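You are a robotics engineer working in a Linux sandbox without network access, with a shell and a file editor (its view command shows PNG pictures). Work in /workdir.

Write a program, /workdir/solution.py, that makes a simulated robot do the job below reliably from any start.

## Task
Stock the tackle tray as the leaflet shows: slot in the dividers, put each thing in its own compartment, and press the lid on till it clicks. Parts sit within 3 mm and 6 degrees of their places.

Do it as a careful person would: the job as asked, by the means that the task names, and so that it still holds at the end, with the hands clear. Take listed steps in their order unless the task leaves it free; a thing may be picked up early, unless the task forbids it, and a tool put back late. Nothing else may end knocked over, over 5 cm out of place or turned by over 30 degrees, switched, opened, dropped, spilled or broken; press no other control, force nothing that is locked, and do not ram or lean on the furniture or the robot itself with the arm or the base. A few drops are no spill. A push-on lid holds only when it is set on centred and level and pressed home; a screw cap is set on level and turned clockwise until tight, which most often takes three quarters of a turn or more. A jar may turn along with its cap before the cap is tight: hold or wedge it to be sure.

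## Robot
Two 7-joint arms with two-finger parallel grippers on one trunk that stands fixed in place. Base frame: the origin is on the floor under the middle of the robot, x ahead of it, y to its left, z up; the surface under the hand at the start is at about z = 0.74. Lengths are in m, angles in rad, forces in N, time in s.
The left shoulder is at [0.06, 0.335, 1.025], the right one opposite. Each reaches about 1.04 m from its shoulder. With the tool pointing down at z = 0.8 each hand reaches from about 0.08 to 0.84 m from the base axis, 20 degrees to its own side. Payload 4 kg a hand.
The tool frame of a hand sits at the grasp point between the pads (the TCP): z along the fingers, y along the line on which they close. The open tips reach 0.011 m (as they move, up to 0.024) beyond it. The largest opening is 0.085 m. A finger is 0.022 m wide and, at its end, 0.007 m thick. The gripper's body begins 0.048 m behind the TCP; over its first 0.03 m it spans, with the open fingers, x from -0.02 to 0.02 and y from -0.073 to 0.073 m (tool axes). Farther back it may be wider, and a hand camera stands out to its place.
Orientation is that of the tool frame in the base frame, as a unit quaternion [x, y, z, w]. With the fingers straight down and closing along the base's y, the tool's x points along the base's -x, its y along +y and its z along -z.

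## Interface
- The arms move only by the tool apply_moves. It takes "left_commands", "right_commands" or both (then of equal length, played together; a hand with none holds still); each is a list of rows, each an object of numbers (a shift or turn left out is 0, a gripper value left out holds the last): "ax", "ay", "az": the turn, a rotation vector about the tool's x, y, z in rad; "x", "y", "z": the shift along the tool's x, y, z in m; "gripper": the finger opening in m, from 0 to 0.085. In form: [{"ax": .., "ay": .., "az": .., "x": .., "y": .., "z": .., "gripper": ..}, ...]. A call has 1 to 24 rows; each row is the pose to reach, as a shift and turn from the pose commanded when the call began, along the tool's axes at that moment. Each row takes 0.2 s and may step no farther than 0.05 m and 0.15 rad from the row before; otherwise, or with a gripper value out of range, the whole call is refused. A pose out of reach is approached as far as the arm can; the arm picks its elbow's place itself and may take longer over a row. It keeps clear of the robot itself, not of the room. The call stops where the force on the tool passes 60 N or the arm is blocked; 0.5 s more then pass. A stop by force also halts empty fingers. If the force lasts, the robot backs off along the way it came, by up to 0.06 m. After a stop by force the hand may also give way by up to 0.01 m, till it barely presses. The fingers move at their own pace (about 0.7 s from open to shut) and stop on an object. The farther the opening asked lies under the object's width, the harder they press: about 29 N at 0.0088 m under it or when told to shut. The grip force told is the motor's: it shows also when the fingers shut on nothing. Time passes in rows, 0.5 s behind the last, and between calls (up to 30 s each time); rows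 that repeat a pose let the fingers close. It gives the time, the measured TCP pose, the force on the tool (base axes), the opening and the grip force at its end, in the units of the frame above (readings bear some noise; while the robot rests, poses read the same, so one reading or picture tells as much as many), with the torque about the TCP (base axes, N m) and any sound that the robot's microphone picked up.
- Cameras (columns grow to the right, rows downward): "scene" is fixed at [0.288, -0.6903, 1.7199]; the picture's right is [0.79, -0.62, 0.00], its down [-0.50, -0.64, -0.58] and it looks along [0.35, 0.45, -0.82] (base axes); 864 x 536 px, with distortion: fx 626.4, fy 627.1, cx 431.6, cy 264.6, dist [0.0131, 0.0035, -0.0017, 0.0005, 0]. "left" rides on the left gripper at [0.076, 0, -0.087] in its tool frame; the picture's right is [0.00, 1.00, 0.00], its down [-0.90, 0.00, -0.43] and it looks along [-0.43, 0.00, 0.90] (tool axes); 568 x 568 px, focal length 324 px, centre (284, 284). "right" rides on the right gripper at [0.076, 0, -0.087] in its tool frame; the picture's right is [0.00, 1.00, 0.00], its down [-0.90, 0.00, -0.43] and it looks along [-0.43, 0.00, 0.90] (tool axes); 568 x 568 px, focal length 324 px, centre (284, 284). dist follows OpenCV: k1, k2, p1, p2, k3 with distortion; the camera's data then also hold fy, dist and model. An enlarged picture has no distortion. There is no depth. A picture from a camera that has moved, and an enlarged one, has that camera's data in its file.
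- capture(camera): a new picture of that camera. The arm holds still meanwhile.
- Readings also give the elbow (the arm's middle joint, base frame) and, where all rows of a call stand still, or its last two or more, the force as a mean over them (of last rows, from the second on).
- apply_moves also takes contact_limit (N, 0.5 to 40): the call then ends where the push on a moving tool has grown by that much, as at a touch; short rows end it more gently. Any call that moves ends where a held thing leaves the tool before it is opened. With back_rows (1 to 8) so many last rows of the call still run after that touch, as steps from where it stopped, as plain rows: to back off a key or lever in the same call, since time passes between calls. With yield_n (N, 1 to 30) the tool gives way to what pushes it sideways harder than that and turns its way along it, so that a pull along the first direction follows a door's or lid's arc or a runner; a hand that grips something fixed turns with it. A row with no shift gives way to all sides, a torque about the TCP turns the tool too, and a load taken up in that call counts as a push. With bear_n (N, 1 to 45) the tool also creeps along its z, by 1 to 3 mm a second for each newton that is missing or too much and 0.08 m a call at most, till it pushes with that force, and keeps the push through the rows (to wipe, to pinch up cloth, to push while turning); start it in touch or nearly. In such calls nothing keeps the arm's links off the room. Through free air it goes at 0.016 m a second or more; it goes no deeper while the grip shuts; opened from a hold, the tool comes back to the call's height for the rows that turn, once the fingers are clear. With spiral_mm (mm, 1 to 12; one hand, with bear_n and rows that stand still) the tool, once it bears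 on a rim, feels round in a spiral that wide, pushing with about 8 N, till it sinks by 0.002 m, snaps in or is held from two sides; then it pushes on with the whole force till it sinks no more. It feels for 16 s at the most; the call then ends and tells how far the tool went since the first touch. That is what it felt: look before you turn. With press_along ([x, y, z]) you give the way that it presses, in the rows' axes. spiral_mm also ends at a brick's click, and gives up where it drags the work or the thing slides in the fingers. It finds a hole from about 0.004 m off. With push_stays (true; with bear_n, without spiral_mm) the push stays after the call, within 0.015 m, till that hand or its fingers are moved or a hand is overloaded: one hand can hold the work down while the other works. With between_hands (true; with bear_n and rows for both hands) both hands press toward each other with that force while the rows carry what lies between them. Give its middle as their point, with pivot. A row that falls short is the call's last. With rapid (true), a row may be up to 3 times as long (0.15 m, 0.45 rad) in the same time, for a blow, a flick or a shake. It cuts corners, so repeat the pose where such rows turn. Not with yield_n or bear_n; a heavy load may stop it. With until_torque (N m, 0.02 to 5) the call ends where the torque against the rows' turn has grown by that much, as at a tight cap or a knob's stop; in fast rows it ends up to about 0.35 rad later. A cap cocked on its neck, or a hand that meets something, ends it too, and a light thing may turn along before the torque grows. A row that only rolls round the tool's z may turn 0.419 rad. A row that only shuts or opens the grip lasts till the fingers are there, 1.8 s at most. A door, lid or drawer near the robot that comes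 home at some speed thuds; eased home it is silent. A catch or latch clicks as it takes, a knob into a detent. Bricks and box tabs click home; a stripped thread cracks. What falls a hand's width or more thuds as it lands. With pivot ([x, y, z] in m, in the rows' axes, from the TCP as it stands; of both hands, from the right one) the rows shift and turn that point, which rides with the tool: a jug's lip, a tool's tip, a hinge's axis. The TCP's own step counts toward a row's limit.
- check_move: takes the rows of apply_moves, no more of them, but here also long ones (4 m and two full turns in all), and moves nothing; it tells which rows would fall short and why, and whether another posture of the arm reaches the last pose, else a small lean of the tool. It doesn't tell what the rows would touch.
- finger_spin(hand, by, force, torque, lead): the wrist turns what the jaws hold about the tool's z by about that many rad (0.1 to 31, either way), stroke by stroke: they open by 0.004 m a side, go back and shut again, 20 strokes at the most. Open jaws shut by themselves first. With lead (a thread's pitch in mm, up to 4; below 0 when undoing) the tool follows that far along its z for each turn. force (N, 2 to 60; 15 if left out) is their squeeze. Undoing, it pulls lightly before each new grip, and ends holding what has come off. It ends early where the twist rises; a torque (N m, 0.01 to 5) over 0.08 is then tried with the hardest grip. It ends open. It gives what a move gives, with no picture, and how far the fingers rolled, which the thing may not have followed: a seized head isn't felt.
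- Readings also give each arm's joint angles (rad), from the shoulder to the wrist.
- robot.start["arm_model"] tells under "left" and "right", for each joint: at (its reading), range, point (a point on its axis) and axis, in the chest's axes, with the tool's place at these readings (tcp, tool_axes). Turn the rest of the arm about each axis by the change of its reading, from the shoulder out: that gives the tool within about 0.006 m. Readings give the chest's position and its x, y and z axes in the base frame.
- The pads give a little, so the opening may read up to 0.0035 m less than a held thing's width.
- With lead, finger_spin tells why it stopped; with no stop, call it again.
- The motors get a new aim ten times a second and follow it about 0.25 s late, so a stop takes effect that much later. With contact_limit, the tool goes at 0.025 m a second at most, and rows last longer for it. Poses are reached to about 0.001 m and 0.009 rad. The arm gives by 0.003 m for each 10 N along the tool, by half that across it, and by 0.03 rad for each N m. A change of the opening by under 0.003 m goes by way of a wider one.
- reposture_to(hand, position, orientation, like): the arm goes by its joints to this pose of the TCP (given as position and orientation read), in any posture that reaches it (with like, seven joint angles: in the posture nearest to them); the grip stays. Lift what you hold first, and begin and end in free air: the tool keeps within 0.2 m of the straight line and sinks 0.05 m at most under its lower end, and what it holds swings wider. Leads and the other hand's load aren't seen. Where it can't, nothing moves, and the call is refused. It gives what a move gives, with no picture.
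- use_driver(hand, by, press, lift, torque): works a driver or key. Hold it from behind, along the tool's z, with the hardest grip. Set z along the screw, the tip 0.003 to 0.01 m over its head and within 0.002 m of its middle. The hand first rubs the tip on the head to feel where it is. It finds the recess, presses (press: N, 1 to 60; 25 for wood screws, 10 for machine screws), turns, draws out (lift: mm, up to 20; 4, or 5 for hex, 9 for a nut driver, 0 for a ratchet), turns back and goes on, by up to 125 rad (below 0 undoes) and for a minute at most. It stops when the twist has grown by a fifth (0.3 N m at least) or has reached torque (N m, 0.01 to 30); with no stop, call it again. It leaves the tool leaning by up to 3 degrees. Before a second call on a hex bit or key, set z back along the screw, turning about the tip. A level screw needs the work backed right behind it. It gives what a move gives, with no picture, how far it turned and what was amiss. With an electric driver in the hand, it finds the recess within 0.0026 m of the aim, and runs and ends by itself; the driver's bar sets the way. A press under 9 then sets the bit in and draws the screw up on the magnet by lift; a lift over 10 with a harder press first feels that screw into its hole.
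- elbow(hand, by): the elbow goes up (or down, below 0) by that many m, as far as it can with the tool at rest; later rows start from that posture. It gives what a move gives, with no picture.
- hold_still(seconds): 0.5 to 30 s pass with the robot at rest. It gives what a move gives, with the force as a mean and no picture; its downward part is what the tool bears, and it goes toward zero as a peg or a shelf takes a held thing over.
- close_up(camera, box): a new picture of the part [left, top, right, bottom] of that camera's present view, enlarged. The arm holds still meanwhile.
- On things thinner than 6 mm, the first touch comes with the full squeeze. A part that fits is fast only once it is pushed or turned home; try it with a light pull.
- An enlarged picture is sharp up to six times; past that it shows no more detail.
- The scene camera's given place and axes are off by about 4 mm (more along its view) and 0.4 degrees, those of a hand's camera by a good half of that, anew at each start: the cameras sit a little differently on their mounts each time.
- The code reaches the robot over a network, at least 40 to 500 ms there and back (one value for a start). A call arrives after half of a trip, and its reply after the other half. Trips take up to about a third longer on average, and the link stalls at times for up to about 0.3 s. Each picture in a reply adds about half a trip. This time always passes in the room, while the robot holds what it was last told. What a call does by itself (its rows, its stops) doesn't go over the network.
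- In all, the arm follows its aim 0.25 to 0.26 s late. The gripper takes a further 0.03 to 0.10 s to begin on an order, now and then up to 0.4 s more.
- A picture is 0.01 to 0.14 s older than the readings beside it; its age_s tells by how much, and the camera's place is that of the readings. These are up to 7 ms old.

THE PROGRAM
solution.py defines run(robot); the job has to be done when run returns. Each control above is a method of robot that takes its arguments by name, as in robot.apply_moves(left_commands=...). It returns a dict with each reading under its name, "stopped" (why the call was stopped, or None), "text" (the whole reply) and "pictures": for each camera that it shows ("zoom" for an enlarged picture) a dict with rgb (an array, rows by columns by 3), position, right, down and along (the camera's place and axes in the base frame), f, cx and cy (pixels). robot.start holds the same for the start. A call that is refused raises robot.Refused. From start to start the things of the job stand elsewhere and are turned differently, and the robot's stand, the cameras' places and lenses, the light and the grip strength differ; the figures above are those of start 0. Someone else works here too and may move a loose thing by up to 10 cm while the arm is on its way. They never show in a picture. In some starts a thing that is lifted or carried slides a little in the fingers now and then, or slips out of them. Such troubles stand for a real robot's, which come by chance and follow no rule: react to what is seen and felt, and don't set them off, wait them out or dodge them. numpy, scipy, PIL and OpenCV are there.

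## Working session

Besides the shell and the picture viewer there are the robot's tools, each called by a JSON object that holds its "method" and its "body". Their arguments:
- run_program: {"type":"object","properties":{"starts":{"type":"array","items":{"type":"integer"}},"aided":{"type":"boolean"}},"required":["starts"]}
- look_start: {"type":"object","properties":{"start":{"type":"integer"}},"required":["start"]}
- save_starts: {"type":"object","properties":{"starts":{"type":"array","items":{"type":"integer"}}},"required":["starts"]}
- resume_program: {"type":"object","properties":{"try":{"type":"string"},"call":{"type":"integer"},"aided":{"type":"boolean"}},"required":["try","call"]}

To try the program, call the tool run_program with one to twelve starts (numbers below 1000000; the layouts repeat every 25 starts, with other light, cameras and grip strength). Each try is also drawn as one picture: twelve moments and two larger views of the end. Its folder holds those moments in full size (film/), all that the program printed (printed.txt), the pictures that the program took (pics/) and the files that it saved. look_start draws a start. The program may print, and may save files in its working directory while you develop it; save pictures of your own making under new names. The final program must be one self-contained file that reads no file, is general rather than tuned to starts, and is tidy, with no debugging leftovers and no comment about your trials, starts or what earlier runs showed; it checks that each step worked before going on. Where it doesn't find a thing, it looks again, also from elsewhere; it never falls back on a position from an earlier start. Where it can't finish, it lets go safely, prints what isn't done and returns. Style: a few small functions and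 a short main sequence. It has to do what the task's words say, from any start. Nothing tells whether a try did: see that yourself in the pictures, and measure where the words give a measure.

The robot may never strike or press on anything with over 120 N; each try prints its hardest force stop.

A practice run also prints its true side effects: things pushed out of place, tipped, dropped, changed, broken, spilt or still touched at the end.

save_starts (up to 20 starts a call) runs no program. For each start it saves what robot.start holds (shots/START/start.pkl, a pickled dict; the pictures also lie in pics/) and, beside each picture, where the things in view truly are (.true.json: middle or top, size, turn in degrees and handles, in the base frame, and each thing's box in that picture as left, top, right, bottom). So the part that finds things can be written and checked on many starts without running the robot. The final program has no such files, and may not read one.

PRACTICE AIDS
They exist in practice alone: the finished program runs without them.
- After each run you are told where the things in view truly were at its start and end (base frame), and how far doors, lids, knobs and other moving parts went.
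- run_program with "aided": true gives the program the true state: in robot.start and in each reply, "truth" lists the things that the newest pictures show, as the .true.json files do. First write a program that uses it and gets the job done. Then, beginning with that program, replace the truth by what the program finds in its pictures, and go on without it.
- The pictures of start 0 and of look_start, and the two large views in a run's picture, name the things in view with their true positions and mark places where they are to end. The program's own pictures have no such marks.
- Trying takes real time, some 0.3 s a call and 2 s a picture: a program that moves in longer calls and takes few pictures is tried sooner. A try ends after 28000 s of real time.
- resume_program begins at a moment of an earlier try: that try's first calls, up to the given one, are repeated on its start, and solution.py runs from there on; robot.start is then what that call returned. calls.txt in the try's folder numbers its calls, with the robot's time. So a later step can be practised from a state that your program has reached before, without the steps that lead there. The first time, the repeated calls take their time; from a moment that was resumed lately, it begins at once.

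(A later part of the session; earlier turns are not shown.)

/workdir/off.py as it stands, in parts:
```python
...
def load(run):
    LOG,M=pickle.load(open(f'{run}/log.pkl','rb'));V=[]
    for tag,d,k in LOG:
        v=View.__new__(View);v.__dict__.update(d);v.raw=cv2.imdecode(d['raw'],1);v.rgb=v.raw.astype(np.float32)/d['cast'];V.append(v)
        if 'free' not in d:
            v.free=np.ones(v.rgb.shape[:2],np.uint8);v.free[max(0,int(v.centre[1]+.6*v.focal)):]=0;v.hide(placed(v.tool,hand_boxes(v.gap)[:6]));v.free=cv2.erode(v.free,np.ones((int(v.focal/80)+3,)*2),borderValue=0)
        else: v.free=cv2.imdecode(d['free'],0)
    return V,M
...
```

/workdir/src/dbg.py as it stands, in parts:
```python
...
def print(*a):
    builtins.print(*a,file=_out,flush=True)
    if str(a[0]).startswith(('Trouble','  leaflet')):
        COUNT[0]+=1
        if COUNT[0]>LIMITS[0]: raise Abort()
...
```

{"method": "run_program", "body": {"starts": [104,129,111,112,100,101,103,105,106,108,116,119]}}

```text
start 104: the program ran to its end; ended at 1084 s after 559 calls; force stops 0; side effects: none; picture: runs/025_start104/film.png
truly, at the start (base frame, m): divider middle [0.57, -0.104, 0.767], turned 0.0 degrees; divider middle [0.57, -0.14, 0.767], turned 0.0 degrees; divider middle [0.57, -0.176, 0.767], turned 0.0 degrees; divider middle [0.57, -0.212, 0.767], turned 0.0 degrees; divider middle [0.57, -0.248, 0.767], turned 0.0 degrees; divider middle [0.57, -0.284, 0.767], turned 0.0 degrees; divider middle [0.57, -0.32, 0.767], turned 0.0 degrees; divider middle [0.57, -0.356, 0.767], turned 0.0 degrees; blue minnow lure middle [0.893, 0.122, 0.747], turned 92.0 degrees; pink minnow lure middle [0.774, -0.003, 0.758], turned 93.0 degrees; red crankbait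 middle [0.772, 0.136, 0.759], turned 64.0 degrees; yellow crankbait middle [0.673, 0.069, 0.759], turned 103.0 degrees; green crankbait middle [0.676, 0.15, 0.759], turned 58.0 degrees; round bobber middle [0.849, 0.002, 0.766], turned 95.0 degrees; round bobber middle [0.517, 0.054, 0.766], turned -112.0 degrees; bell sinker middle [0.741, 0.196, 0.752], turned 8.0 degrees
truly, at the end (base frame, m): divider middle [0.673, -0.139, 0.771], turned -1.0 degrees; divider middle [0.672, -0.184, 0.771], turned -2.0 degrees; divider middle [0.733, -0.186, 0.771], turned -1.0 degrees; divider middle [0.671, -0.229, 0.771], turned -1.0 degrees; divider middle [0.792, -0.232, 0.771], turned -1.0 degrees; divider middle [0.67, -0.274, 0.771], turned -1.0 degrees; divider middle [0.731, -0.275, 0.771], turned -1.0 degrees; divider middle [0.668, -0.319, 0.771], turned -1.0 degrees; blue minnow lure middle [0.794, -0.163, 0.762], turned -91.0 degrees; pink minnow lure middle [0.79, -0.297, 0.762], turned -92.0 degrees; red crankbait middle [0.774, 0.205, 0.749], turned -16.0 degrees; yellow crankbait middle [0.673, 0.069, 0.759], turned 103.0 degrees; green crankbait middle [0.676, 0.15, 0.759], turned 58.0 degrees; round bobber middle [0.849, 0.002, 0.766], turned 95.0 degrees; round bobber middle [0.517, 0.054, 0.766], turned -112.0 degrees; bell sinker middle [0.741, 0.196, 0.752], turned 8.0 degrees

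start 129: the program ran to its end; ended at 927 s after 505 calls; force stops 0; side effects: none; picture: runs/025_start129/film.png
truly, at the start (base frame, m): divider middle [0.57, -0.104, 0.767], turned 0.0 degrees; divider middle [0.57, -0.14, 0.767], turned 0.0 degrees; divider middle [0.57, -0.176, 0.767], turned 0.0 degrees; divider middle [0.57, -0.212, 0.767], turned 0.0 degrees; divider middle [0.57, -0.248, 0.767], turned 0.0 degrees; divider middle [0.57, -0.284, 0.767], turned 0.0 degrees; divider middle [0.57, -0.32, 0.767], turned 0.0 degrees; divider middle [0.57, -0.356, 0.767], turned 0.0 degrees; blue minnow lure middle [0.893, 0.122, 0.747], turned 92.0 degrees; pink minnow lure middle [0.774, -0.003, 0.758], turned 93.0 degrees; red crankbait middle [0.772, 0.136, 0.759], turned 64.0 degrees; yellow crankbait middle [0.673, 0.069, 0.759], turned 103.0 degrees; green crankbait middle [0.676, 0.15, 0.759], turned 58.0 degrees; round bobber middle [0.849, 0.002, 0.766], turned 95.0 degrees; round bobber middle [0.517, 0.054, 0.766], turned -112.0 degrees; bell sinker middle [0.741, 0.196, 0.752], turned 8.0 degrees
truly, at the end (base frame, m): divider middle [0.673, -0.137, 0.771], turned 1.0 degrees; divider middle [0.674, -0.181, 0.771], turned 1.0 degrees; divider middle [0.734, -0.181, 0.771], turned 1.0 degrees; divider middle [0.675, -0.227, 0.771], turned 1.0 degrees; divider middle [0.796, -0.224, 0.771], turned 1.0 degrees; divider middle [0.675, -0.271, 0.771], turned 1.0 degrees; divider middle [0.736, -0.271, 0.771], turned 1.0 degrees; divider middle [0.677, -0.316, 0.771], turned 1.0 degrees; blue minnow lure middle [0.796, -0.156, 0.762], turned -90.0 degrees; pink minnow lure middle [0.797, -0.292, 0.762], turned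 -90.0 degrees; red crankbait middle [0.772, 0.136, 0.759], turned 64.0 degrees; yellow crankbait middle [0.673, 0.069, 0.759], turned 103.0 degrees; green crankbait middle [0.676, 0.15, 0.759], turned 58.0 degrees; round bobber middle [0.849, 0.002, 0.766], turned 95.0 degrees; round bobber middle [0.517, 0.054, 0.766], turned -112.0 degrees; bell sinker middle [0.741, 0.196, 0.752], turned 8.0 degrees

start 111: the program ran to its end; ended at 744 s after 378 calls; force stops 0; side effects: none; picture: runs/025_start111/film.png
truly, at the start (base frame, m): divider middle [0.52, -0.004, 0.767], turned 0.0 degrees; divider middle [0.52, -0.04, 0.767], turned 0.0 degrees; divider middle [0.52, -0.076, 0.767], turned 0.0 degrees; divider middle [0.52, -0.112, 0.767], turned 0.0 degrees; divider middle [0.52, -0.148, 0.767], turned 0.0 degrees; divider middle [0.52, -0.184, 0.767], turned 0.0 degrees; divider middle [0.52, -0.22, 0.767], turned 0.0 degrees; divider middle [0.52, -0.256, 0.767], turned 0.0 degrees; blue minnow lure middle [0.831, 0.114, 0.753], turned 154.0 degrees; pink minnow lure middle [0.639, 0.293, 0.748], turned -157.0 degrees; red crankbait middle [0.502, 0.307, 0.749], turned 46.0 degrees; yellow crankbait middle [0.711, 0.169, 0.759], turned 96.0 degrees; green crankbait middle [0.519, 0.087, 0.759], turned -170.0 degrees; round bobber middle [0.447, 0.316, 0.753], turned -69.0 degrees; round bobber middle [0.438, -0.014, 0.754], turned 94.0 degrees; bell sinker middle [0.772, 0.056, 0.762], turned 81.0 degrees
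truly, at the end (base frame, m): divider middle [0.625, -0.041, 0.771], turned 0.0 degrees; divider middle [0.625, -0.086, 0.771], turned 0.0 degrees; divider middle [0.686, -0.086, 0.771], turned 0.0 degrees; divider middle [0.625, -0.13, 0.771], turned 0.0 degrees; divider middle [0.746, -0.13, 0.771], turned 0.0 degrees; divider middle [0.625, -0.176, 0.771], turned 0.0 degrees; divider middle [0.686, -0.175, 0.771], turned 0.0 degrees; divider middle [0.626, -0.22, 0.771], turned 0.0 degrees; blue minnow lure middle [0.831, 0.114, 0.753], turned 154.0 degrees; pink minnow lure middle [0.639, 0.293, 0.748], turned -157.0 degrees; red crankbait middle [0.502, 0.307, 0.749], turned 46.0 degrees; yellow crankbait middle [0.711, 0.169, 0.759], turned 96.0 degrees; green crankbait middle [0.519, 0.087, 0.759], turned -170.0 degrees; round bobber middle [0.447, 0.316, 0.753], turned -69.0 degrees; round bobber middle [0.438, -0.014, 0.754], turned 94.0 degrees; bell sinker middle [0.772, 0.056, 0.762], turned 81.0 degrees

start 112: the program ran to its end; ended at 772 s after 417 calls; force stops 0; side effects: none; picture: runs/025_start112/film.png
truly, at the start (base frame, m): divider middle [0.47, -0.004, 0.767], turned 0.0 degrees; divider middle [0.47, -0.04, 0.767], turned 0.0 degrees; divider middle [0.47, -0.076, 0.767], turned 0.0 degrees; divider middle [0.47, -0.112, 0.767], turned 0.0 degrees; divider middle [0.47, -0.148, 0.767], turned 0.0 degrees; divider middle [0.47, -0.184, 0.767], turned 0.0 degrees; divider middle [0.47, -0.22, 0.767], turned 0.0 degrees; divider middle [0.47, -0.256, 0.767], turned 0.0 degrees; blue minnow lure middle [0.72, 0.148, 0.758], turned -90.0 degrees; pink minnow lure middle [0.783, 0.227, 0.748], turned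 -67.0 degrees; red crankbait middle [0.81, 0.134, 0.749], turned -175.0 degrees; yellow crankbait middle [0.659, 0.107, 0.759], turned 111.0 degrees; green crankbait middle [0.427, 0.283, 0.749], turned -7.0 degrees; round bobber middle [0.584, 0.135, 0.766], turned -29.0 degrees; round bobber middle [0.63, 0.263, 0.766], turned 155.0 degrees; bell sinker middle [0.497, 0.317, 0.752], turned 101.0 degrees
truly, at the end (base frame, m): divider middle [0.573, -0.043, 0.771], turned 1.0 degrees; divider middle [0.574, -0.088, 0.771], turned 1.0 degrees; divider middle [0.635, -0.087, 0.771], turned 1.0 degrees; divider middle [0.575, -0.133, 0.771], turned 1.0 degrees; divider middle [0.696, -0.13, 0.771], turned 1.0 degrees; divider middle [0.575, -0.177, 0.771], turned 1.0 degrees; divider middle [0.636, -0.176, 0.771], turned 1.0 degrees; divider middle [0.576, -0.222, 0.771], turned 1.0 degrees; blue minnow lure middle [0.694, -0.061, 0.762], turned -88.0 degrees; pink minnow lure middle [0.783, 0.227, 0.748], turned -67.0 degrees; red crankbait middle [0.81, 0.134, 0.749], turned -175.0 degrees; yellow crankbait middle [0.659, 0.107, 0.759], turned 111.0 degrees; green crankbait middle [0.637, -0.22, 0.763], turned -87.0 degrees; round bobber middle [0.584, 0.135, 0.766], turned -29.0 degrees; round bobber middle [0.63, 0.263, 0.766], turned 155.0 degrees; bell sinker middle [0.497, 0.317, 0.752], turned 101.0 degrees

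start 100: the program ran to its end; ended at 471 s after 243 calls; force stops 0; side effects: none; picture: runs/025_start100/film.png
truly, at the start (base frame, m): divider middle [0.52, -0.004, 0.767], turned 0.0 degrees; divider middle [0.52, -0.04, 0.767], turned 0.0 degrees; divider middle [0.52, -0.076, 0.767], turned 0.0 degrees; divider middle [0.52, -0.112, 0.767], turned 0.0 degrees; divider middle [0.52, -0.148, 0.767], turned 0.0 degrees; divider middle [0.52, -0.184, 0.767], turned 0.0 degrees; divider middle [0.52, -0.22, 0.767], turned 0.0 degrees; divider middle [0.52, -0.256, 0.767], turned 0.0 degrees; blue minnow lure middle [0.773, 0.104, 0.758], turned 105.0 degrees; pink minnow lure middle [0.587, 0.156, 0.758], turned 27.0 degrees; red crankbait middle [0.594, 0.288, 0.749], turned -25.0 degrees; yellow crankbait middle [0.487, 0.293, 0.749], turned 1.0 degrees; green crankbait middle [0.713, 0.263, 0.759], turned -68.0 degrees; round bobber middle [0.467, 0.144, 0.766], turned 32.0 degrees; round bobber middle [0.622, 0.047, 0.766], turned -171.0 degrees; bell sinker middle [0.545, 0.069, 0.762], turned 113.0 degrees
truly, at the end (base frame, m): divider middle [0.63, -0.04, 0.771], turned 0.0 degrees; divider middle [0.63, -0.085, 0.771], turned 0.0 degrees; divider middle [0.691, -0.085, 0.771], turned 0.0 degrees; divider middle [0.635, -0.164, 0.755], turned -89.0 degrees; divider middle [0.52, -0.148, 0.767], turned 0.0 degrees; divider middle [0.52, -0.184, 0.767], turned 0.0 degrees; divider middle [0.52, -0.22, 0.767], turned 0.0 degrees; divider middle [0.52, -0.256, 0.767], turned 0.0 degrees; blue minnow lure middle [0.773, 0.104, 0.758], turned 105.0 degrees; pink minnow lure middle [0.587, 0.156, 0.758], turned 27.0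 degrees; red crankbait middle [0.594, 0.288, 0.749], turned -25.0 degrees; yellow crankbait middle [0.487, 0.293, 0.749], turned 1.0 degrees; green crankbait middle [0.713, 0.263, 0.759], turned -68.0 degrees; round bobber middle [0.467, 0.144, 0.766], turned 32.0 degrees; round bobber middle [0.622, 0.047, 0.766], turned -171.0 degrees; bell sinker middle [0.545, 0.069, 0.762], turned 113.0 degrees

start 101: the program ran to its end; ended at 1165 s after 584 calls; force stops 0; side effects: none; picture: runs/025_start101/film.png
truly, at the start (base frame, m): divider middle [0.57, -0.054, 0.767], turned 0.0 degrees; divider middle [0.57, -0.09, 0.767], turned 0.0 degrees; divider middle [0.57, -0.126, 0.767], turned 0.0 degrees; divider middle [0.57, -0.162, 0.767], turned 0.0 degrees; divider middle [0.57, -0.198, 0.767], turned 0.0 degrees; divider middle [0.57, -0.234, 0.767], turned 0.0 degrees; divider middle [0.57, -0.27, 0.767], turned 0.0 degrees; divider middle [0.57, -0.306, 0.767], turned 0.0 degrees; blue minnow lure middle [0.852, 0.137, 0.758], turned 94.0 degrees; pink minnow lure middle [0.812, 0.041, 0.758], turned 157.0 degrees; red crankbait middle [0.671, 0.148, 0.759], turned 65.0 degrees; yellow crankbait middle [0.685, 0.035, 0.759], turned 0.0 degrees; green crankbait middle [0.919, 0.092, 0.749], turned 83.0 degrees; round bobber middle [0.564, 0.199, 0.766], turned -153.0 degrees; round bobber middle [0.551, 0.249, 0.756], turned 178.0 degrees; bell sinker middle [0.535, 0.004, 0.762], turned 165.0 degrees
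truly, at the end (base frame, m): divider middle [0.673, -0.187, 0.755], turned -93.0 degrees; divider middle [0.678, -0.068, 0.771], turned -3.0 degrees; divider middle [0.676, -0.113, 0.771], turned -3.0 degrees; divider middle [0.736, -0.116, 0.771], turned -3.0 degrees; divider middle [0.673, -0.158, 0.771], turned -3.0 degrees; divider middle [0.794, -0.164, 0.771], turned -3.0 degrees; divider middle [0.671, -0.203, 0.773], turned -3.0 degrees; divider middle [0.611, -0.324, 0.751], turned 32.0 degrees; blue minnow lure middle [0.852, 0.137, 0.758], turned 94.0 degrees; pink minnow lure middle [0.812, 0.041, 0.758], turned 157.0 degrees; red crankbait middle [0.671, 0.149, 0.759], turned 65.0 degrees; yellow crankbait middle [0.685, 0.035, 0.759], turned 0.0 degrees; green crankbait middle [0.919, 0.092, 0.749], turned 83.0 degrees; round bobber middle [0.564, 0.199, 0.766], turned -153.0 degrees; round bobber middle [0.551, 0.249, 0.756], turned 178.0 degrees; bell sinker middle [0.535, 0.004, 0.762], turned 165.0 degrees

start 103: the program ran to its end; ended at 546 s after 235 calls; force stops 0; side effects: none; picture: runs/025_start103/film.png
truly, at the start (base frame, m): divider middle [0.47, -0.004, 0.767], turned 0.0 degrees; divider middle [0.47, -0.04, 0.767], turned 0.0 degrees; divider middle [0.47, -0.076, 0.767], turned 0.0 degrees; divider middle [0.47, -0.112, 0.767], turned 0.0 degrees; divider middle [0.47, -0.148, 0.767], turned 0.0 degrees; divider middle [0.47, -0.184, 0.767], turned 0.0 degrees; divider middle [0.47, -0.22, 0.767], turned 0.0 degrees; divider middle [0.47, -0.256, 0.767], turned 0.0 degrees; blue minnow lure middle [0.736, 0.14, 0.758], turned -54.0 degrees; pink minnow lure middle [0.536, 0.072, 0.758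], turned 68.0 degrees; red crankbait middle [0.627, 0.291, 0.752], turned -83.0 degrees; yellow crankbait middle [0.731, 0.259, 0.759], turned -114.0 degrees; green crankbait middle [0.539, 0.311, 0.749], turned 32.0 degrees; round bobber middle [0.415, 0.232, 0.766], turned 47.0 degrees; round bobber middle [0.47, 0.231, 0.766], turned -24.0 degrees; bell sinker middle [0.663, 0.162, 0.762], turned -12.0 degrees
truly, at the end (base frame, m): divider middle [0.576, -0.039, 0.771], turned 0.0 degrees; divider middle [0.576, -0.084, 0.771], turned 0.0 degrees; divider middle [0.637, -0.083, 0.771], turned 0.0 degrees; divider middle [0.581, -0.201, 0.755], turned 90.0 degrees; divider middle [0.47, -0.148, 0.767], turned 0.0 degrees; divider middle [0.47, -0.184, 0.767], turned 0.0 degrees; divider middle [0.47, -0.22, 0.767], turned 0.0 degrees; divider middle [0.47, -0.256, 0.767], turned 0.0 degrees; blue minnow lure middle [0.736, 0.14, 0.758], turned -54.0 degrees; pink minnow lure middle [0.536, 0.072, 0.758], turned 68.0 degrees; red crankbait middle [0.627, 0.292, 0.752], turned -83.0 degrees; yellow crankbait middle [0.731, 0.259, 0.759], turned -114.0 degrees; green crankbait middle [0.539, 0.311, 0.749], turned 32.0 degrees; round bobber middle [0.415, 0.232, 0.766], turned 47.0 degrees; round bobber middle [0.47, 0.231, 0.766], turned -24.0 degrees; bell sinker middle [0.663, 0.162, 0.762], turned -12.0 degrees

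start 105: the program ran to its end; ended at 443 s after 229 calls; force stops 0; side effects: none; picture: runs/025_start105/film.png
truly, at the start (base frame, m): divider middle [0.52, 0.046, 0.767], turned 0.0 degrees; divider middle [0.52, 0.01, 0.767], turned 0.0 degrees; divider middle [0.52, -0.026, 0.767], turned 0.0 degrees; divider middle [0.52, -0.062, 0.767], turned 0.0 degrees; divider middle [0.52, -0.098, 0.767], turned 0.0 degrees; divider middle [0.52, -0.134, 0.767], turned 0.0 degrees; divider middle [0.52, -0.17, 0.767], turned 0.0 degrees; divider middle [0.52, -0.206, 0.767], turned 0.0 degrees; blue minnow lure middle [0.763, 0.166, 0.758], turned 85.0 degrees; pink minnow lure middle [0.662, 0.181, 0.758], turned -9.0 degrees; red crankbait middle [0.723, 0.304, 0.759], turned -62.0 degrees; yellow crankbait middle [0.866, 0.186, 0.749], turned 83.0 degrees; green crankbait middle [0.631, 0.352, 0.749], turned -151.0 degrees; round bobber middle [0.713, 0.094, 0.766], turned -23.0 degrees; round bobber middle [0.462, 0.095, 0.766], turned -79.0 degrees; bell sinker middle [0.462, 0.001, 0.762], turned -178.0 degrees
truly, at the end (base frame, m): divider middle [0.627, 0.011, 0.771], turned 0.0 degrees; divider middle [0.628, -0.034, 0.771], turned 0.0 degrees; divider middle [0.688, -0.034, 0.771], turned 0.0 degrees; divider middle [0.634, -0.159, 0.755], turned -89.0 degrees; divider middle [0.52, -0.098, 0.767], turned 0.0 degrees; divider middle [0.52, -0.134, 0.767], turned 0.0 degrees; divider middle [0.52, -0.17, 0.767], turned 0.0 degrees; divider middle [0.52, -0.206, 0.767], turned 0.0 degrees; blue minnow lure middle [0.763, 0.166, 0.758], turned 85.0 degrees; pink minnow lure middle [0.662, 0.182, 0.758], turned -9.0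 degrees; red crankbait middle [0.723, 0.304, 0.759], turned -62.0 degrees; yellow crankbait middle [0.866, 0.186, 0.749], turned 83.0 degrees; green crankbait middle [0.631, 0.352, 0.749], turned -151.0 degrees; round bobber middle [0.713, 0.094, 0.766], turned -23.0 degrees; round bobber middle [0.462, 0.095, 0.766], turned -79.0 degrees; bell sinker middle [0.462, 0.001, 0.762], turned -178.0 degrees

start 106: the program ran to its end; ended at 411 s after 202 calls; force stops 0; side effects: none; picture: runs/025_start106/film.png
truly, at the start (base frame, m): divider middle [0.47, -0.154, 0.767], turned 0.0 degrees; divider middle [0.47, -0.19, 0.767], turned 0.0 degrees; divider middle [0.47, -0.226, 0.767], turned 0.0 degrees; divider middle [0.47, -0.262, 0.767], turned 0.0 degrees; divider middle [0.47, -0.298, 0.767], turned 0.0 degrees; divider middle [0.47, -0.334, 0.767], turned 0.0 degrees; divider middle [0.47, -0.37, 0.767], turned 0.0 degrees; divider middle [0.47, -0.406, 0.767], turned 0.0 degrees; blue minnow lure middle [0.506, -0.008, 0.758], turned 17.0 degrees; pink minnow lure middle [0.747, -0.031, 0.758], turned -13.0 degrees; red crankbait middle [0.668, -0.111, 0.759], turned 0.0 degrees; yellow crankbait middle [0.681, 0.118, 0.759], turned 101.0 degrees; green crankbait middle [0.621, 0.103, 0.759], turned -119.0 degrees; round bobber middle [0.397, 0.152, 0.756], turned -65.0 degrees; round bobber middle [0.473, 0.159, 0.756], turned 1.0 degrees; bell sinker middle [0.467, 0.043, 0.762], turned 163.0 degrees
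truly, at the end (base frame, m): divider middle [0.579, -0.19, 0.771], turned 0.0 degrees; divider middle [0.58, -0.325, 0.755], turned 84.0 degrees; divider middle [0.47, -0.226, 0.767], turned 0.0 degrees; divider middle [0.47, -0.262, 0.767], turned 0.0 degrees; divider middle [0.47, -0.298, 0.767], turned 0.0 degrees; divider middle [0.47, -0.334, 0.767], turned 0.0 degrees; divider middle [0.47, -0.37, 0.767], turned 0.0 degrees; divider middle [0.47, -0.406, 0.767], turned 0.0 degrees; blue minnow lure middle [0.506, -0.008, 0.758], turned 17.0 degrees; pink minnow lure middle [0.747, -0.031, 0.758], turned -13.0 degrees; red crankbait middle [0.668, -0.111, 0.759], turned 0.0 degrees; yellow crankbait middle [0.681, 0.118, 0.759], turned 101.0 degrees; green crankbait middle [0.621, 0.103, 0.759], turned -119.0 degrees; round bobber middle [0.397, 0.152, 0.756], turned -65.0 degrees; round bobber middle [0.473, 0.159, 0.756], turned 1.0 degrees; bell sinker middle [0.467, 0.043, 0.762], turned 163.0 degrees

start 108: the program ran to its end; ended at 1013 s after 536 calls; force stops 0; side effects: none; picture: runs/025_start108/film.png
truly, at the start (base frame, m): divider middle [0.52, -0.004, 0.767], turned 0.0 degrees; divider middle [0.52, -0.04, 0.767], turned 0.0 degrees; divider middle [0.52, -0.076, 0.767], turned 0.0 degrees; divider middle [0.52, -0.112, 0.767], turned 0.0 degrees; divider middle [0.52, -0.148, 0.767], turned 0.0 degrees; divider middle [0.52, -0.184, 0.767], turned 0.0 degrees; divider middle [0.52, -0.22, 0.767], turned 0.0 degrees; divider middle [0.52, -0.256, 0.767], turned 0.0 degrees; blue minnow lure middle [0.744, 0.098, 0.758], turned 17.0 degrees; pink minnow lure middle [0.548, 0.312, 0.748], turned 27.0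 degrees; red crankbait middle [0.549, 0.09, 0.759], turned 13.0 degrees; yellow crankbait middle [0.571, 0.211, 0.759], turned -28.0 degrees; green crankbait middle [0.638, 0.274, 0.758], turned -90.0 degrees; round bobber middle [0.647, 0.131, 0.766], turned 124.0 degrees; round bobber middle [0.536, 0.146, 0.766], turned 150.0 degrees; bell sinker middle [0.707, 0.253, 0.762], turned -102.0 degrees
truly, at the end (base frame, m): divider middle [0.623, -0.031, 0.771], turned -6.0 degrees; divider middle [0.614, -0.121, 0.771], turned -6.0 degrees; divider middle [0.618, -0.076, 0.771], turned -6.0 degrees; divider middle [0.679, -0.082, 0.771], turned -6.0 degrees; divider middle [0.604, -0.21, 0.771], turned 174.0 degrees; divider middle [0.735, -0.133, 0.771], turned -6.0 degrees; divider middle [0.609, -0.165, 0.771], turned -6.0 degrees; divider middle [0.67, -0.171, 0.771], turned -6.0 degrees; blue minnow lure middle [0.744, 0.098, 0.758], turned 17.0 degrees; pink minnow lure middle [0.548, 0.312, 0.748], turned 27.0 degrees; red crankbait middle [0.549, 0.09, 0.759], turned 13.0 degrees; yellow crankbait middle [0.572, 0.211, 0.759], turned -28.0 degrees; green crankbait middle [0.646, 0.295, 0.752], turned -70.0 degrees; round bobber middle [0.647, 0.131, 0.766], turned 124.0 degrees; round bobber middle [0.536, 0.146, 0.766], turned 150.0 degrees; bell sinker middle [0.707, 0.253, 0.762], turned -102.0 degrees

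start 116: the program ran to its end; ended at 1187 s after 547 calls; force stops 0; side effects: none; picture: runs/025_start116/film.png
truly, at the start (base frame, m): divider middle [0.52, -0.154, 0.767], turned 0.0 degrees; divider middle [0.52, -0.19, 0.767], turned 0.0 degrees; divider middle [0.52, -0.226, 0.767], turned 0.0 degrees; divider middle [0.52, -0.262, 0.767], turned 0.0 degrees; divider middle [0.52, -0.298, 0.767], turned 0.0 degrees; divider middle [0.52, -0.334, 0.767], turned 0.0 degrees; divider middle [0.52, -0.37, 0.767], turned 0.0 degrees; divider middle [0.52, -0.406, 0.767], turned 0.0 degrees; blue minnow lure middle [0.67, 0.09, 0.758], turned 94.0 degrees; pink minnow lure middle [0.732, -0.092, 0.758], turned -30.0 degrees; red crankbait middle [0.496, -0.061, 0.759], turned -160.0 degrees; yellow crankbait middle [0.561, 0.167, 0.749], turned -158.0 degrees; green crankbait middle [0.829, 0.0, 0.749], turned -117.0 degrees; round bobber middle [0.737, 0.137, 0.756], turned -163.0 degrees; round bobber middle [0.48, 0.142, 0.754], turned 22.0 degrees; bell sinker middle [0.604, 0.115, 0.762], turned -179.0 degrees
truly, at the end (base frame, m): divider middle [0.626, -0.252, 0.755], turned 89.0 degrees; divider middle [0.626, -0.178, 0.771], turned -1.0 degrees; divider middle [0.625, -0.222, 0.771], turned -1.0 degrees; divider middle [0.686, -0.224, 0.771], turned -1.0 degrees; divider middle [0.625, -0.267, 0.773], turned -1.0 degrees; divider middle [0.746, -0.27, 0.771], turned -1.0 degrees; divider middle [0.555, -0.393, 0.761], turned 0.0 degrees; divider middle [0.52, -0.407, 0.767], turned 0.0 degrees; blue minnow lure middle [0.67, 0.09, 0.758], turned 94.0 degrees; pink minnow lure middle [0.732, -0.091, 0.758],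 turned -30.0 degrees; red crankbait middle [0.496, -0.061, 0.759], turned -160.0 degrees; yellow crankbait middle [0.561, 0.167, 0.749], turned -158.0 degrees; green crankbait middle [0.829, 0.0, 0.749], turned -117.0 degrees; round bobber middle [0.737, 0.137, 0.756], turned -163.0 degrees; round bobber middle [0.48, 0.142, 0.754], turned 22.0 degrees; bell sinker middle [0.604, 0.115, 0.762], turned -179.0 degrees

start 119: the program ran to its end; ended at 393 s after 178 calls; force stops 0; side effects: none; picture: runs/025_start119/film.png
truly, at the start (base frame, m): divider middle [0.52, -0.054, 0.767], turned 0.0 degrees; divider middle [0.52, -0.09, 0.767], turned 0.0 degrees; divider middle [0.52, -0.126, 0.767], turned 0.0 degrees; divider middle [0.52, -0.162, 0.767], turned 0.0 degrees; divider middle [0.52, -0.198, 0.767], turned 0.0 degrees; divider middle [0.52, -0.234, 0.767], turned 0.0 degrees; divider middle [0.52, -0.27, 0.767], turned 0.0 degrees; divider middle [0.52, -0.306, 0.767], turned 0.0 degrees; blue minnow lure middle [0.697, 0.015, 0.758], turned 31.0 degrees; pink minnow lure middle [0.848, 0.157, 0.748], turned -60.0 degrees; red crankbait middle [0.584, 0.075, 0.759], turned -6.0 degrees; yellow crankbait middle [0.556, 0.252, 0.749], turned 102.0 degrees; green crankbait middle [0.672, 0.257, 0.749], turned -23.0 degrees; round bobber middle [0.783, 0.049, 0.766], turned 169.0 degrees; round bobber middle [0.78, 0.209, 0.766], turned 28.0 degrees; bell sinker middle [0.432, 0.12, 0.749], turned 120.0 degrees
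truly, at the end (base frame, m): divider middle [0.632, -0.199, 0.755], turned 77.0 degrees; divider middle [0.52, -0.09, 0.767], turned 0.0 degrees; divider middle [0.52, -0.126, 0.767], turned 0.0 degrees; divider middle [0.52, -0.162, 0.767], turned 0.0 degrees; divider middle [0.52, -0.198, 0.767], turned 0.0 degrees; divider middle [0.52, -0.234, 0.767], turned 0.0 degrees; divider middle [0.52, -0.27, 0.767], turned 0.0 degrees; divider middle [0.52, -0.306, 0.767], turned 0.0 degrees; blue minnow lure middle [0.697, 0.015, 0.758], turned 31.0 degrees; pink minnow lure middle [0.848, 0.157, 0.748], turned -60.0 degrees; red crankbait middle [0.584, 0.075, 0.759], turned -6.0 degrees; yellow crankbait middle [0.556, 0.252, 0.749], turned 102.0 degrees; green crankbait middle [0.672, 0.257, 0.749], turned -23.0 degrees; round bobber middle [0.783, 0.049, 0.766], turned 170.0 degrees; round bobber middle [0.78, 0.209, 0.766], turned 28.0 degrees; bell sinker middle [0.432, 0.12, 0.749], turned 120.0 degrees
```

```bash
cd /workdir; cat > dv.sh <<'EOF'
#!/bin/bash
# dv.sh run first count
grep -E "^  (inspect|fallen|lift|drag |took [0-9]|staged|slid|NOT C|BLOCK|short)|Trouble|DROP|^swivel|Error" runs/$1/out.txt | awk '/^swivel/{exit} {print}' | sed "s/ at \[.*\] t / t /; s/  */ /g; s/\[ /[/g; s/ \]/]/g; s/\['.*//" | cut -c1-140 | tail -n +${2:-1} | head -${3:-12}
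EOF
chmod +x dv.sh; for s in 100 119; do echo == $s; ./dv.sh 025_start$s 1 10; done; python hist.py 025 | cut -c1-400; grep -h -m1 slid runs/025_start1{04,11}/out.txt; tail -n 5 runs/025_start111/out.txt | cut -c1-200
```

```text
== 100
 DROP 4 [109.45 -90.82 70.]
Trouble: let fall. t 148.5
 inspect right [34, 35] [636.5 -225.1 755.1] [-0. -0.01 91.16] tilt 0 moved [3.06 -0.97 -4.94] [0.92 1.09 0.77 1.04]
 fallen 139.5 0.0573 [618. -226. 772.] [-179. -0. 46.]
 lift [np.float64(30.7), np.float64(40.2)] [636. -223. 772.] [1. -6. 0.] [0.49 0.09 0.75] 0.2617993877991494
 drag right 2.4 0.0012 [635. -231. 781.] [76. 0. 6.] [-7.01 49.69 -0.] -1.2 [0.1 -1.22 -0.25] [-1.2 0.1 0.2]
 slid [1.71 -13.99 -0.2] [-0.2 -0.7 2.] []
 slid [0.21 -0.39 -0.2] [-0.3 -1.7 3.9] []
 inspect right [42, 43] [631.9 -182.5 756.5] [-2.08 2.61 89.73] tilt 3 moved [-4.6 42.66 1.4] [0.86 0.89 0.33 1.06]
 fallen 112.9 0.0573 [618. -181. 775.] [180. 3. 34.]
== 119
 DROP 1 [101.4 -86.12 70.]
Trouble: let fall. t 69.9
 inspect right [15, 16] [632.2 -208. 754.9] [0.1 -0.18 73.47] tilt 0 moved [-1.89 -1.2 -5.14] [0.93 1.09 0.86 1.06]
 fallen 29.4 0.0573 [619. -204. 773.] [163. -0. 34.]
 lift [np.float64(6.2), np.float64(39.3)] [632. -208. 772.] [-17. 0. 0.] [0.53 0.02 0.75] 0.0
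Trouble: the fingers took no proper hold. t 173.0
 inspect right [27, 28] [633.8 -210.2 754.4] [-0.06 0.18 73.56] tilt 0 moved [-2.35 -1.25 -5.58] [0.93 1.1 0.86 1.06]
 fallen 29.6 0.0573 [621. -206. 773.] [164. 0. 34.]
 lift [np.float64(6.7), np.float64(39.3)] [634. -210. 772.] [-16. 0. 0.] [0.53 0.02 0.75] 0.0
Trouble: the fingers took no proper hold. t 222.7
104 swivel pot : t21 [r3 g47 -6,0>-0,-20] L t0 e0.5/0.1 DRAG t0 !it_was t1 e4.7/0.9 DRAG t0 e0.9/0.3
104 split shot pot : t1 [r0 g47 0,0>-0,1] !has_moved t166?84 SEEK t1 [r0 g47 0,0>-0,1] L t1 e0.9/0.9 DRAG t1 e6.9/1.0 DRAG t1 e1.9/0.6
104 blue minnow : t160 [l56 g63 -6,-57>0,52] !slipped_out t111 [r37 g33 0,40>11,-52] !the_mat t116 [l39 g45 -9,34>-14,-57] t52 [r21 g27 -20,0>14,-0] t0 [r-0 g45 11,0>12,-0] L t2 e1.0/2.2
111 swivel pot : !fell_short !fell_short !fell_short !fell_short !fell_short !fell_short !fell_short
112 swivel pot : t1 [r0 g47 0,0>-0,-1] L t0 e1.5/0.0 DRAG t1 e5.7/0.9 DRAG t0 e1.2/0.1
129 split shot pot : t1 [r0 g47 0,0>0,-1] L t2 e0.3/1.5 DRAG t1 !it_was t2 e5.0/1.8 DRAG t2 e0.7/1.6
129 blue minnow : t162 [l45 g33 14,-57>11,52] !met_something t161 [l58 g63 3,-57>-9,52] !met_something t161 [l50 g33 14,-57>11,52] t18 [l12 g33 -11,0>6,0] t3 [r1 g45 11,-0>12,-3] L t1 e1.6/1.7
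  slid [ 1.05  0.04 -0.2 ] [1.8 0.7 3.6] []
swivel pot inf 6 t 715 wall 1125 cpu 13 apply 259/912 captu 68/122 close 40/77
  short ['left hand out of reach, approached as far as the arm can: row 16 (row 16: joint 1 at its end (1 is at the shoulder); short by 0.003 m and 0.017 rad)'] [3.06, -1.035, 1.602, 1.424, 1.134, 1.3
Trouble: the left arm fell short. at [530.3 -27.2 967.1] [ 683.1 -424.8  991.5] t 743.8
ABORT
END wall 1161 cpu 14 apply 267/944 captu 71/126 close 40/77
```

```bash
cd /workdir && grep -n -m1 -B4 -A3 "  short" runs/025_start111/out.txt | sed 's/  */ /g; s/hand out of reach, approached as far as the arm can//' | cut -c1-230; grep -h RIBS runs/025*/out.txt | cut -c1-100; for s in 103 105 106 108; do echo == $s; ./dv.sh 025_start$s 3 $([ $s = 108 ] && echo 22 || echo 5) | sed 's/np.float64//g' | cut -c1-110; done; cat vw.py
```

```text
1- calibrated 654 0.12218680159419362 [ 690.1 -130.2 790. ] [ 0. 0. -0.04] wall 36 cpu 1 apply 7/25 captu 1/2 close 4/8
2: short ['left : row 14 (row 14: joint 1 at its end (1 is at the shoulder); short by 0.025 m and 0.0 rad)'] [3.061, -1.183, 1.651, 1.248, 1.321, 1.613, -1.934]
3-Trouble: the left arm fell short. at [610.5 75.3 904.7] [ 420.8 -571.1 980. ] t 35.9
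4- calibrated 658 0.10626546542810773 [ 690.2 -130.3 790. ] [0. 0. 0.16] wall 85 cpu 2 apply 17/59 captu 4/9 close 8/15
5- short ['left : row 14 (row 14: joint 1 at its end (1 is at the shoulder); short by 0.026 m and 0.017 rad)'] [3.06, -1.218, 1.593, 1.243, 1.367, 1.656, -1.934]
  RIBS [71, 72] [0.17, 0.17, 0.17, 0.17, 0.25, 0.17, 0.0]
  RIBS [13] [0.73, 0.73, 0.73, 0.73, 0.73, 0.33, 0.01]
  RIBS [47] [0.73, 0.71, 0.71, 0.73, 0.71, 0.73, 0.71]
  RIBS [55, 56] [0.62, 0.26, 0.26, 0.2, 0.25, 0.19, 0.23]
  RIBS [63, 64] [0.48, 0.24, 0.2, 0.25, 0.25, 0.25, 0.25]
  RIBS [67, 68] [0.45, 0.24, 0.45, 0.25, 0.25, 0.0, 0.25]
  RIBS [69, 70] [0.45, 0.2, 0.15, 0.22, 0.25, 0.25, 0.25]
  RIBS [75, 76] [0.5, 0.28, 0.22, 0.2, 0.2, 0.2, 0.2]
  RIBS [77, 78] [0.52, 0.26, 0.21, 0.25, 0.27, 0.25, 0.27]
  RIBS [79, 80] [0.48, 0.2, 0.48, 0.24, 0.25, 0.0, 0.25]
  RIBS [81, 82] [0.59, 0.28, 0.23, 0.25, 0.29, 0.29, 0.29]
  RIBS [83, 84] [0.47, 0.2, 0.17, 0.22, 0.25, 0.25, 0.25]
  RIBS [89, 90] [0.5, 0.3, 0.3, 0.2, 0.2, 0.2, 0.2]
  RIBS [91, 92] [0.5, 0.22, 0.18, 0.25, 0.25, 0.25, 0.25]
  RIBS [93, 94] [0.28, 0.33, 0.55, 0.33, 0.17, 0.0, 0.25]
  RIBS [97, 98] [0.52, 0.2, 0.17, 0.24, 0.26, 0.25, 0.26]
  RIBS [103, 104] [0.5, 0.2, 0.2, 0.2, 0.2, 0.2, 0.2]
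  RIBS [105, 106] [0.48, 0.22, 0.48, 0.25, 0.25, 0.0, 0.25]
  RIBS [107, 108] [0.54, 0.28, 0.2, 0.24, 0.26, 0.24, 0.26]
  RIBS [109, 110] [0.54, 0.26, 0.23, 0.24, 0.27, 0.25, 0.27]
  RIBS [117, 118] [0.49, 0.3, 0.3, 0.21, 0.2, 0.19, 0.2]
  RIBS [119, 120] [0.5, 0.28, 0.21, 0.24, 0.25, 0.25, 0.25]
  RIBS [123, 124] [0.56, 0.26, 0.17, 0.24, 0.27, 0.24, 0.27]
  RIBS [125, 126] [0.48, 0.22, 0.48, 0.25, 0.25, 0.0, 0.25]
  RIBS [41, 42] [0.62, 0.02, 0.62, 0.3, 0.33, 0.38, 0.33]
  RIBS [84, 85] [0.33, 0.25, 0.25, 0.17, 0.25, 0.0, 0.17]
== 103
 inspect right [33, 34] [579.1 -187.9 754.2] [-0.08 0.25 90.71] tilt 0 moved [-0.77 -1.67 -5.77] [0.93 1.13 0.
 fallen 114.5 0.0573 [566. -188. 772.] [-179. 0. 34.]
 lift [(4.1), (40.9)] [579. -188. 771.] [1. 0. 0.] [0.46 0.08 0.75] 0.0
Trouble: the fingers took no proper hold. t 322.0
 inspect right [45, 46] [579.2 -191.7 754.6] [0.94 -0.23 90.47] tilt 1 moved [-1.17 -3.13 -5.44] [0.92 1.14 0.
== 105
 inspect right [33, 34] [631.8 -148.2 754.5] [0.18 -0.17 91.48] tilt 0 moved [-0.62 -4.66 -5.55] [0.92 1.1 0.8
 fallen 115.3 0.0573 [615. -149. 772.] [-179. -0. 42.]
 lift [(3.9), (39.1)] [632. -148. 772.] [1. 0. 0.] [0.55 0.13 0.75] 0.0
Trouble: the fingers took no proper hold. t 248.9
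 inspect right [45, 46] [631.8 -154.1 754.7] [0.36 -0.16 91.35] tilt 0 moved [-1.02 -9.94 -5.29] [0.91 1.1 0.8
== 106
 inspect right [21, 22] [574.4 -331.8 754.1] [0.32 0.21 71.83] tilt 0 moved [-1.87 -1.35 -5.87] [0.93 1.13 0.9
 fallen 29.0 0.0573 [587. -336. 772.] [-18. 0. 34.]
 lift [(9.2), (40.9)] [578. -333. 771.] [-18. 0. 11.] [0.64 0.01 0.75] 2.8797932657906435
 drag right 1.3 0.0028 [574. -332. 780.] [72. 0. 0.] [3.61 29.67 0.] 18.5 [-0.92 -0.1 0.47] [0.1 0.3 -0.3]
 slid [0.69 -0.07 -0.2] [0. -0.4 3.5] []
== 108
 BLOCKED [0.02 0.69 8.97] []
 BLOCKED [-0.8 0.39 8.78] []
 BLOCKED [-0.16 -0.75 8.58] []
 BLOCKED [0.55 0.63 9.09] []
 BLOCKED [-0.74 0.54 8.78] []
 BLOCKED [0.25 1.17 8.64] []
 BLOCKED [-0.25 0.38 8.62] []
Trouble: the divider does not go into its slot. t 341.7
 BLOCKED [0.9 -0.3 9.57] []
 BLOCKED [0.35 0.68 9.75] []
 BLOCKED [-0.12 0.17 14.8] []
 BLOCKED [-0.36 0.48 14.52] []
 BLOCKED [-0.3 0.94 14.29] []
 BLOCKED [-0.22 -0.13 14.37] []
 BLOCKED [-0.05 0.55 14.12] []
Trouble: the divider does not go into its slot. t 520.7
 inspect right [89, 90] [616.6 -113.5 771.9] [5.96 108.61 139.09] tilt 76 moved [5.98 3.67 11.9] [0.34 1.12 0.
 fallen 0.9 0.002 [616. -120. 798.] [-5. 14. 1.]
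 took 2.0 [0.12 0.04 -0.66 -0.01 1.14 -2.19] [-0.2 -0.2 0.7]
 DROP 8 [45. 18. 60.]
Trouble: let fall. t 668.7
 inspect right [132, 133] [554.6 87.8 766.9] [34. -126.55 -94.31] tilt 106 moved [-3.06 0.81 6.86] [-0.04 1. -
# usage: vw.py size cols run k k k [run k k]   (k with 'f' suffix = full frame)
from off import *
n,cols=int(sys.argv[1]),int(sys.argv[2]);ims=[];lab=[]
for a in sys.argv[3:]:
    if '_' in a: V=Lazy(a);continue
    k=int(a.rstrip('f'));N=V.note(k);lab.append(a)
    ims.append(draw(V[k],TH[N[1]].shape,N[3],n,zoom='f' not in a) if N else small(gam(V[k]),n))
mont(ims,cols,'view/a.jpg',lab)
```

```bash
cd /workdir && grep -c RIBS runs/025*/out.txt | tr '\n' ' ' | sed 's/runs.025_start//g; s/.out.txt//g'; python - <<'EOF'
import pickle,numpy as np
for s in list(range(25))+[104,129,111,112]:
    d=pickle.load(open(f'/workdir/shots/{s}/start.pkl','rb'))
    for k in ('left','right'):
        a=d[k+'_joint angles']
        if a[1]<.15 or abs(a[2])>1.1 or s==111: print(s,k,np.round(a,2))
m=d['arm_model']['left'];print({k:(v if k!='joints' else [j['range'] for j in v]) for k,v in m.items() if k=='joints'} or m.keys())
EOF
python vw.py 380 4 025_start104 71f 72f 025_start129 84f 85f 025_start101 67f 68f 025_start105 33f 34f 2>&1 | tail -1
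```

```text
100:0 101:0 103:0 104:1 105:0 106:0 108:0 111:0 112:0 116:23 119:1 129:1 1 right [-0.41  0.56 -1.1   1.42  0.49  1.46  2.46]
6 right [-0.9   0.56 -1.55  1.52  0.56  1.6   2.52]
7 left [-0.62  0.76 -1.42  1.4   0.75  1.59  2.42]
9 right [ 2.12 -0.63  1.42  1.61  0.62  1.63  2.45]
11 left [-0.59  0.48 -1.46  1.49  0.48  1.59  2.29]
11 right [-0.53  0.58 -1.21  1.5   0.54  1.44  2.44]
12 left [-0.55  0.47 -1.16  1.38  0.43  1.56  2.57]
14 right [-0.44  0.54 -1.14  1.37  0.48  1.53  2.48]
15 right [-0.86  0.68 -1.58  1.63  0.68  1.53  2.38]
17 right [-0.75  0.63 -1.48  1.55  0.62  1.53  2.41]
18 right [-0.67  0.33 -1.32  1.57  0.32  1.48  2.48]
21 left [-0.62  0.48 -1.17  1.5   0.44  1.45  2.58]
22 right [-0.46  0.59 -1.1   1.56  0.54  1.32  2.43]
23 left [ 2.07 -0.67  1.35  1.65  0.65  1.64  2.42]
24 right [-0.55  0.52 -1.11  1.59  0.48  1.33  2.52]
111 left [ 2.46 -0.82  1.44  1.54  0.82  1.69  2.19]
111 right [-0.19  0.29 -0.8   1.46  0.21  1.48  2.53]
112 left [-0.68  0.46 -1.19  1.53  0.43  1.44  2.61]
dict_keys(['at', 'range', 'point', 'axis', 'slides', 'tcp', 'tool_axes'])
```

View /workdir/view/a.jpg

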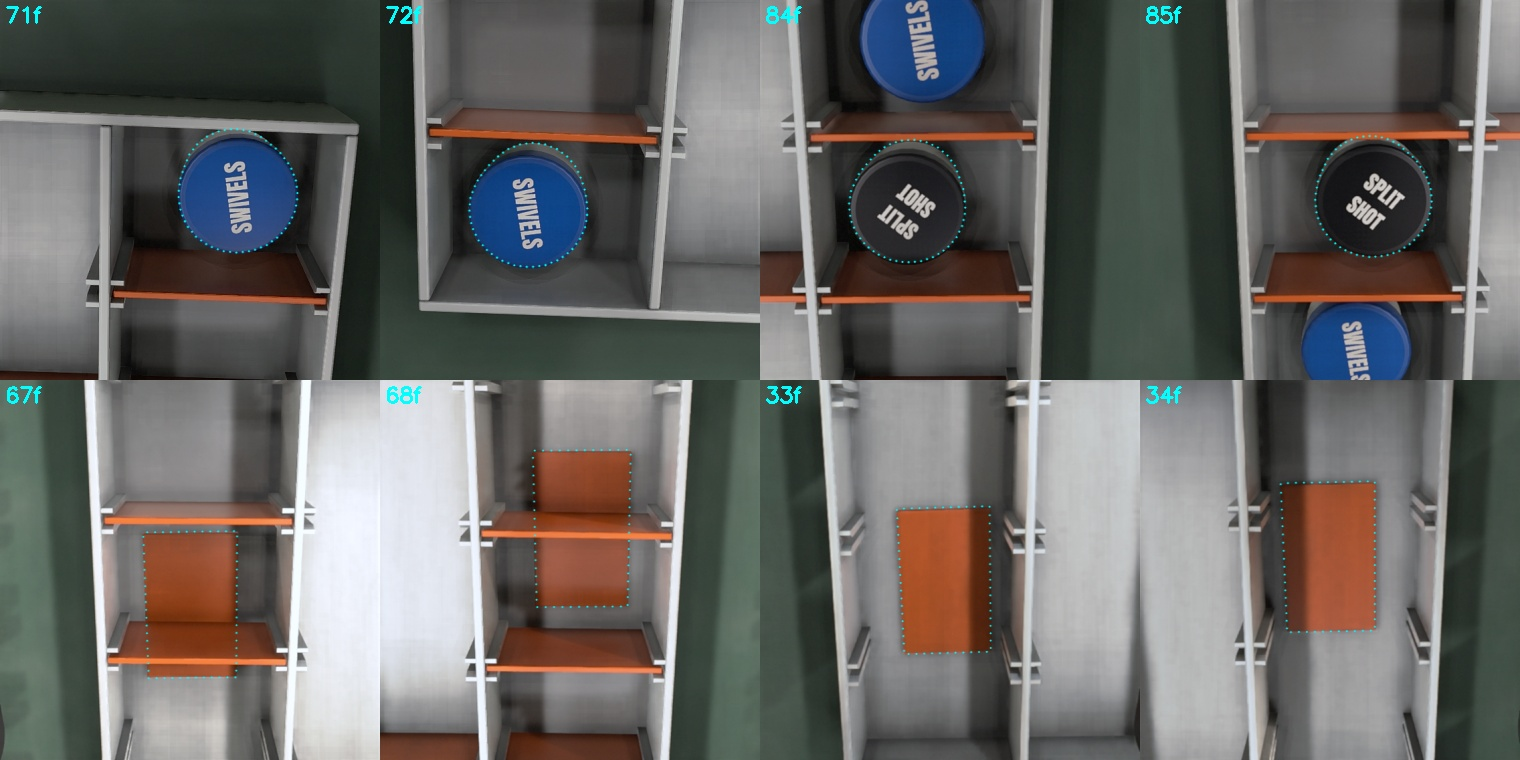

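```bash
cd /workdir && awk '$2>160 && $2<175' runs/025_start119/calls.txt | tr '\n' ';'; echo; for s in 104 112 129; do grep -E "^  (drag|slid|error)" runs/025_start$s/out.txt | sed 's/  */ /g; s/\[ /[/g; s/ \]/]/g' | awk '/error/{printf "e %s\n",$2;next}{printf "%s |",$0}' | grep drag | cut -c1-260; done
```

```text
69 160.7 s apply_moves;70 163.0 s apply_moves;71 168.8 s apply_moves;72 170.8 s apply_moves;73 173.0 s apply_moves;
 drag right -1.3 0.0165 [673. -339. 800.] [-76. 0. 0.] [-12.05 -1.54 -0.] 0.0 [-0.95 -0.64 0.08] [-0.5 0.3 0.6] | slid [1.05 0.04 -0.2] [1.8 0.7 3.6] [] | slid [-0.85 -0.46 0.] [1.2 -0.2 2.6] [] | slid [-0.85 -0.56 0.] [0.1 0.4 3.] [] | slid [-0.35 -0.36 0.] [
 drag right -0.9 0.0099 [661. -340. 801.] [-77. 0. 0.] [4.58 1.18 -0.] 0.0 [-0.44 0.83 -0.76] [0.1 -0.4 0.6] | slid [0.42 -0.38 0.] [-1.6 -0.5 3.5] [] | dragged [0.42 -0.38 0.] [-1.6 -0.5 3.5] |e 0.9
 drag right -1.3 0.0165 [669. -295. 800.] [73. 0. 0.] [11.28 -2.12 0.] 0.0 [-0.73 1.91 -0.07] [-0.8 -0.1 0.1] | slid [-0.48 1.02 0.2] [-0.9 0. 2.7] [] | slid [-0.28 0.82 0.2] [-2.3 1.4 2.9] [] | slid [0.02 0.52 0.2] [-0.9 2.1 2.9] [] | dragged [0.02 0.52 0.2] 
 drag right 0.3 0 [680. -297. 800.] [89. 0. 0.] [-6.88 0.85 0.] 0.0 [-1.35 0.69 0.26] [0.4 -0.5 -0.5] | slid [1.08 0.05 -0.2] [1.4 -0.2 3.2] [] | slid [-0.42 0.15 -0.2] [0.1 -0.2 3.2] [] | dragged [-0.42 0.15 -0.2] [0.1 -0.2 3.2] |e 1.9
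 drag right -1.3 0.0165 [570. -245. 800.] [90. 0. 0.] [13.49 -1.48 -0.] 0.0 [0.74 0.02 -0.03] [0.2 0.8 1.1] | slid [-0.39 0.78 0.1] [-0.6 0.3 3.] [] | slid [0.31 0.78 0.] [-0.2 2. 3.2] [] | slid [0.41 -1.02 -0.2] [-0.1 0.8 2.1] [] | slid [0.11 -1.02 -0.2] [0.5
 drag right -0.2 0.0099 [581. -247. 801.] [76. -3. 0.] [-5.17 2.42 -0.] 0.0 [-0.48 0.33 -0.8] [-0.1 -0.3 1.3] | slid [0.87 -0.12 0.4] [1. -0.2 3.2] [] | slid [0.07 0.18 0.3] [0.1 -0.6 2.9] [] | dragged [0.07 0.18 0.3] [0.1 -0.6 2.9] |e 1.2
 drag right 0.6 0 [575. -202. 800.] [16. 0. 0.] [-0.78 4.51 0.] 0.0 [0.67 0.21 -0.16] [-0.4 -1.1 -0.6] | slid [0.08 0.29 0.] [-0.6 -1. 2.7] [] | dragged [0.08 0.29 0.] [-0.6 -1. 2.7] |e 0.6
 drag right 0.1 0 [683. -340. 800.] [74. 0. 0.] [-8.56 2.74 -0.] 0.0 [-1.51 -2.21 -0.4] [0. -0.1 0.3] | slid [1.56 0.46 0.] [1.4 -0.2 2.6] [] | slid [0.36 0.36 -0.1] [1.2 -0.9 3.3] [] | dragged [0.36 0.36 -0.1] [1.2 -0.9 3.3] |e 0.2
 drag right -1.2 0.0165 [675. -293. 800.] [-76. 0. 0.] [12.37 1.62 0.] 0.0 [0.38 -0.51 0.02] [-0.3 0.4 0.5] | slid [-1.37 0.28 0.1] [-2.4 -0.6 2.9] [] | slid [0.53 0.58 0.] [-2.6 0.6 3.5] [] | slid [0.53 0.48 0.] [-1.8 1.7 2.6] [] | slid [0.23 0.08 0.1] [1.1 1
 drag right -0.8 0.0099 [685. -292. 801.] [-74. 3. 0.] [-4.85 -1.29 0.] 0.0 [-1.01 -1.44 0.09] [1.1 -0.6 0.] | slid [1.35 0.19 0.2] [0.4 0. 2.1] [] | slid [-0.05 -0.01 -0.2] [0.4 -1. 2.2] [] | dragged [-0.05 -0.01 -0.2] [0.4 -1. 2.2] |e 0.7
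```

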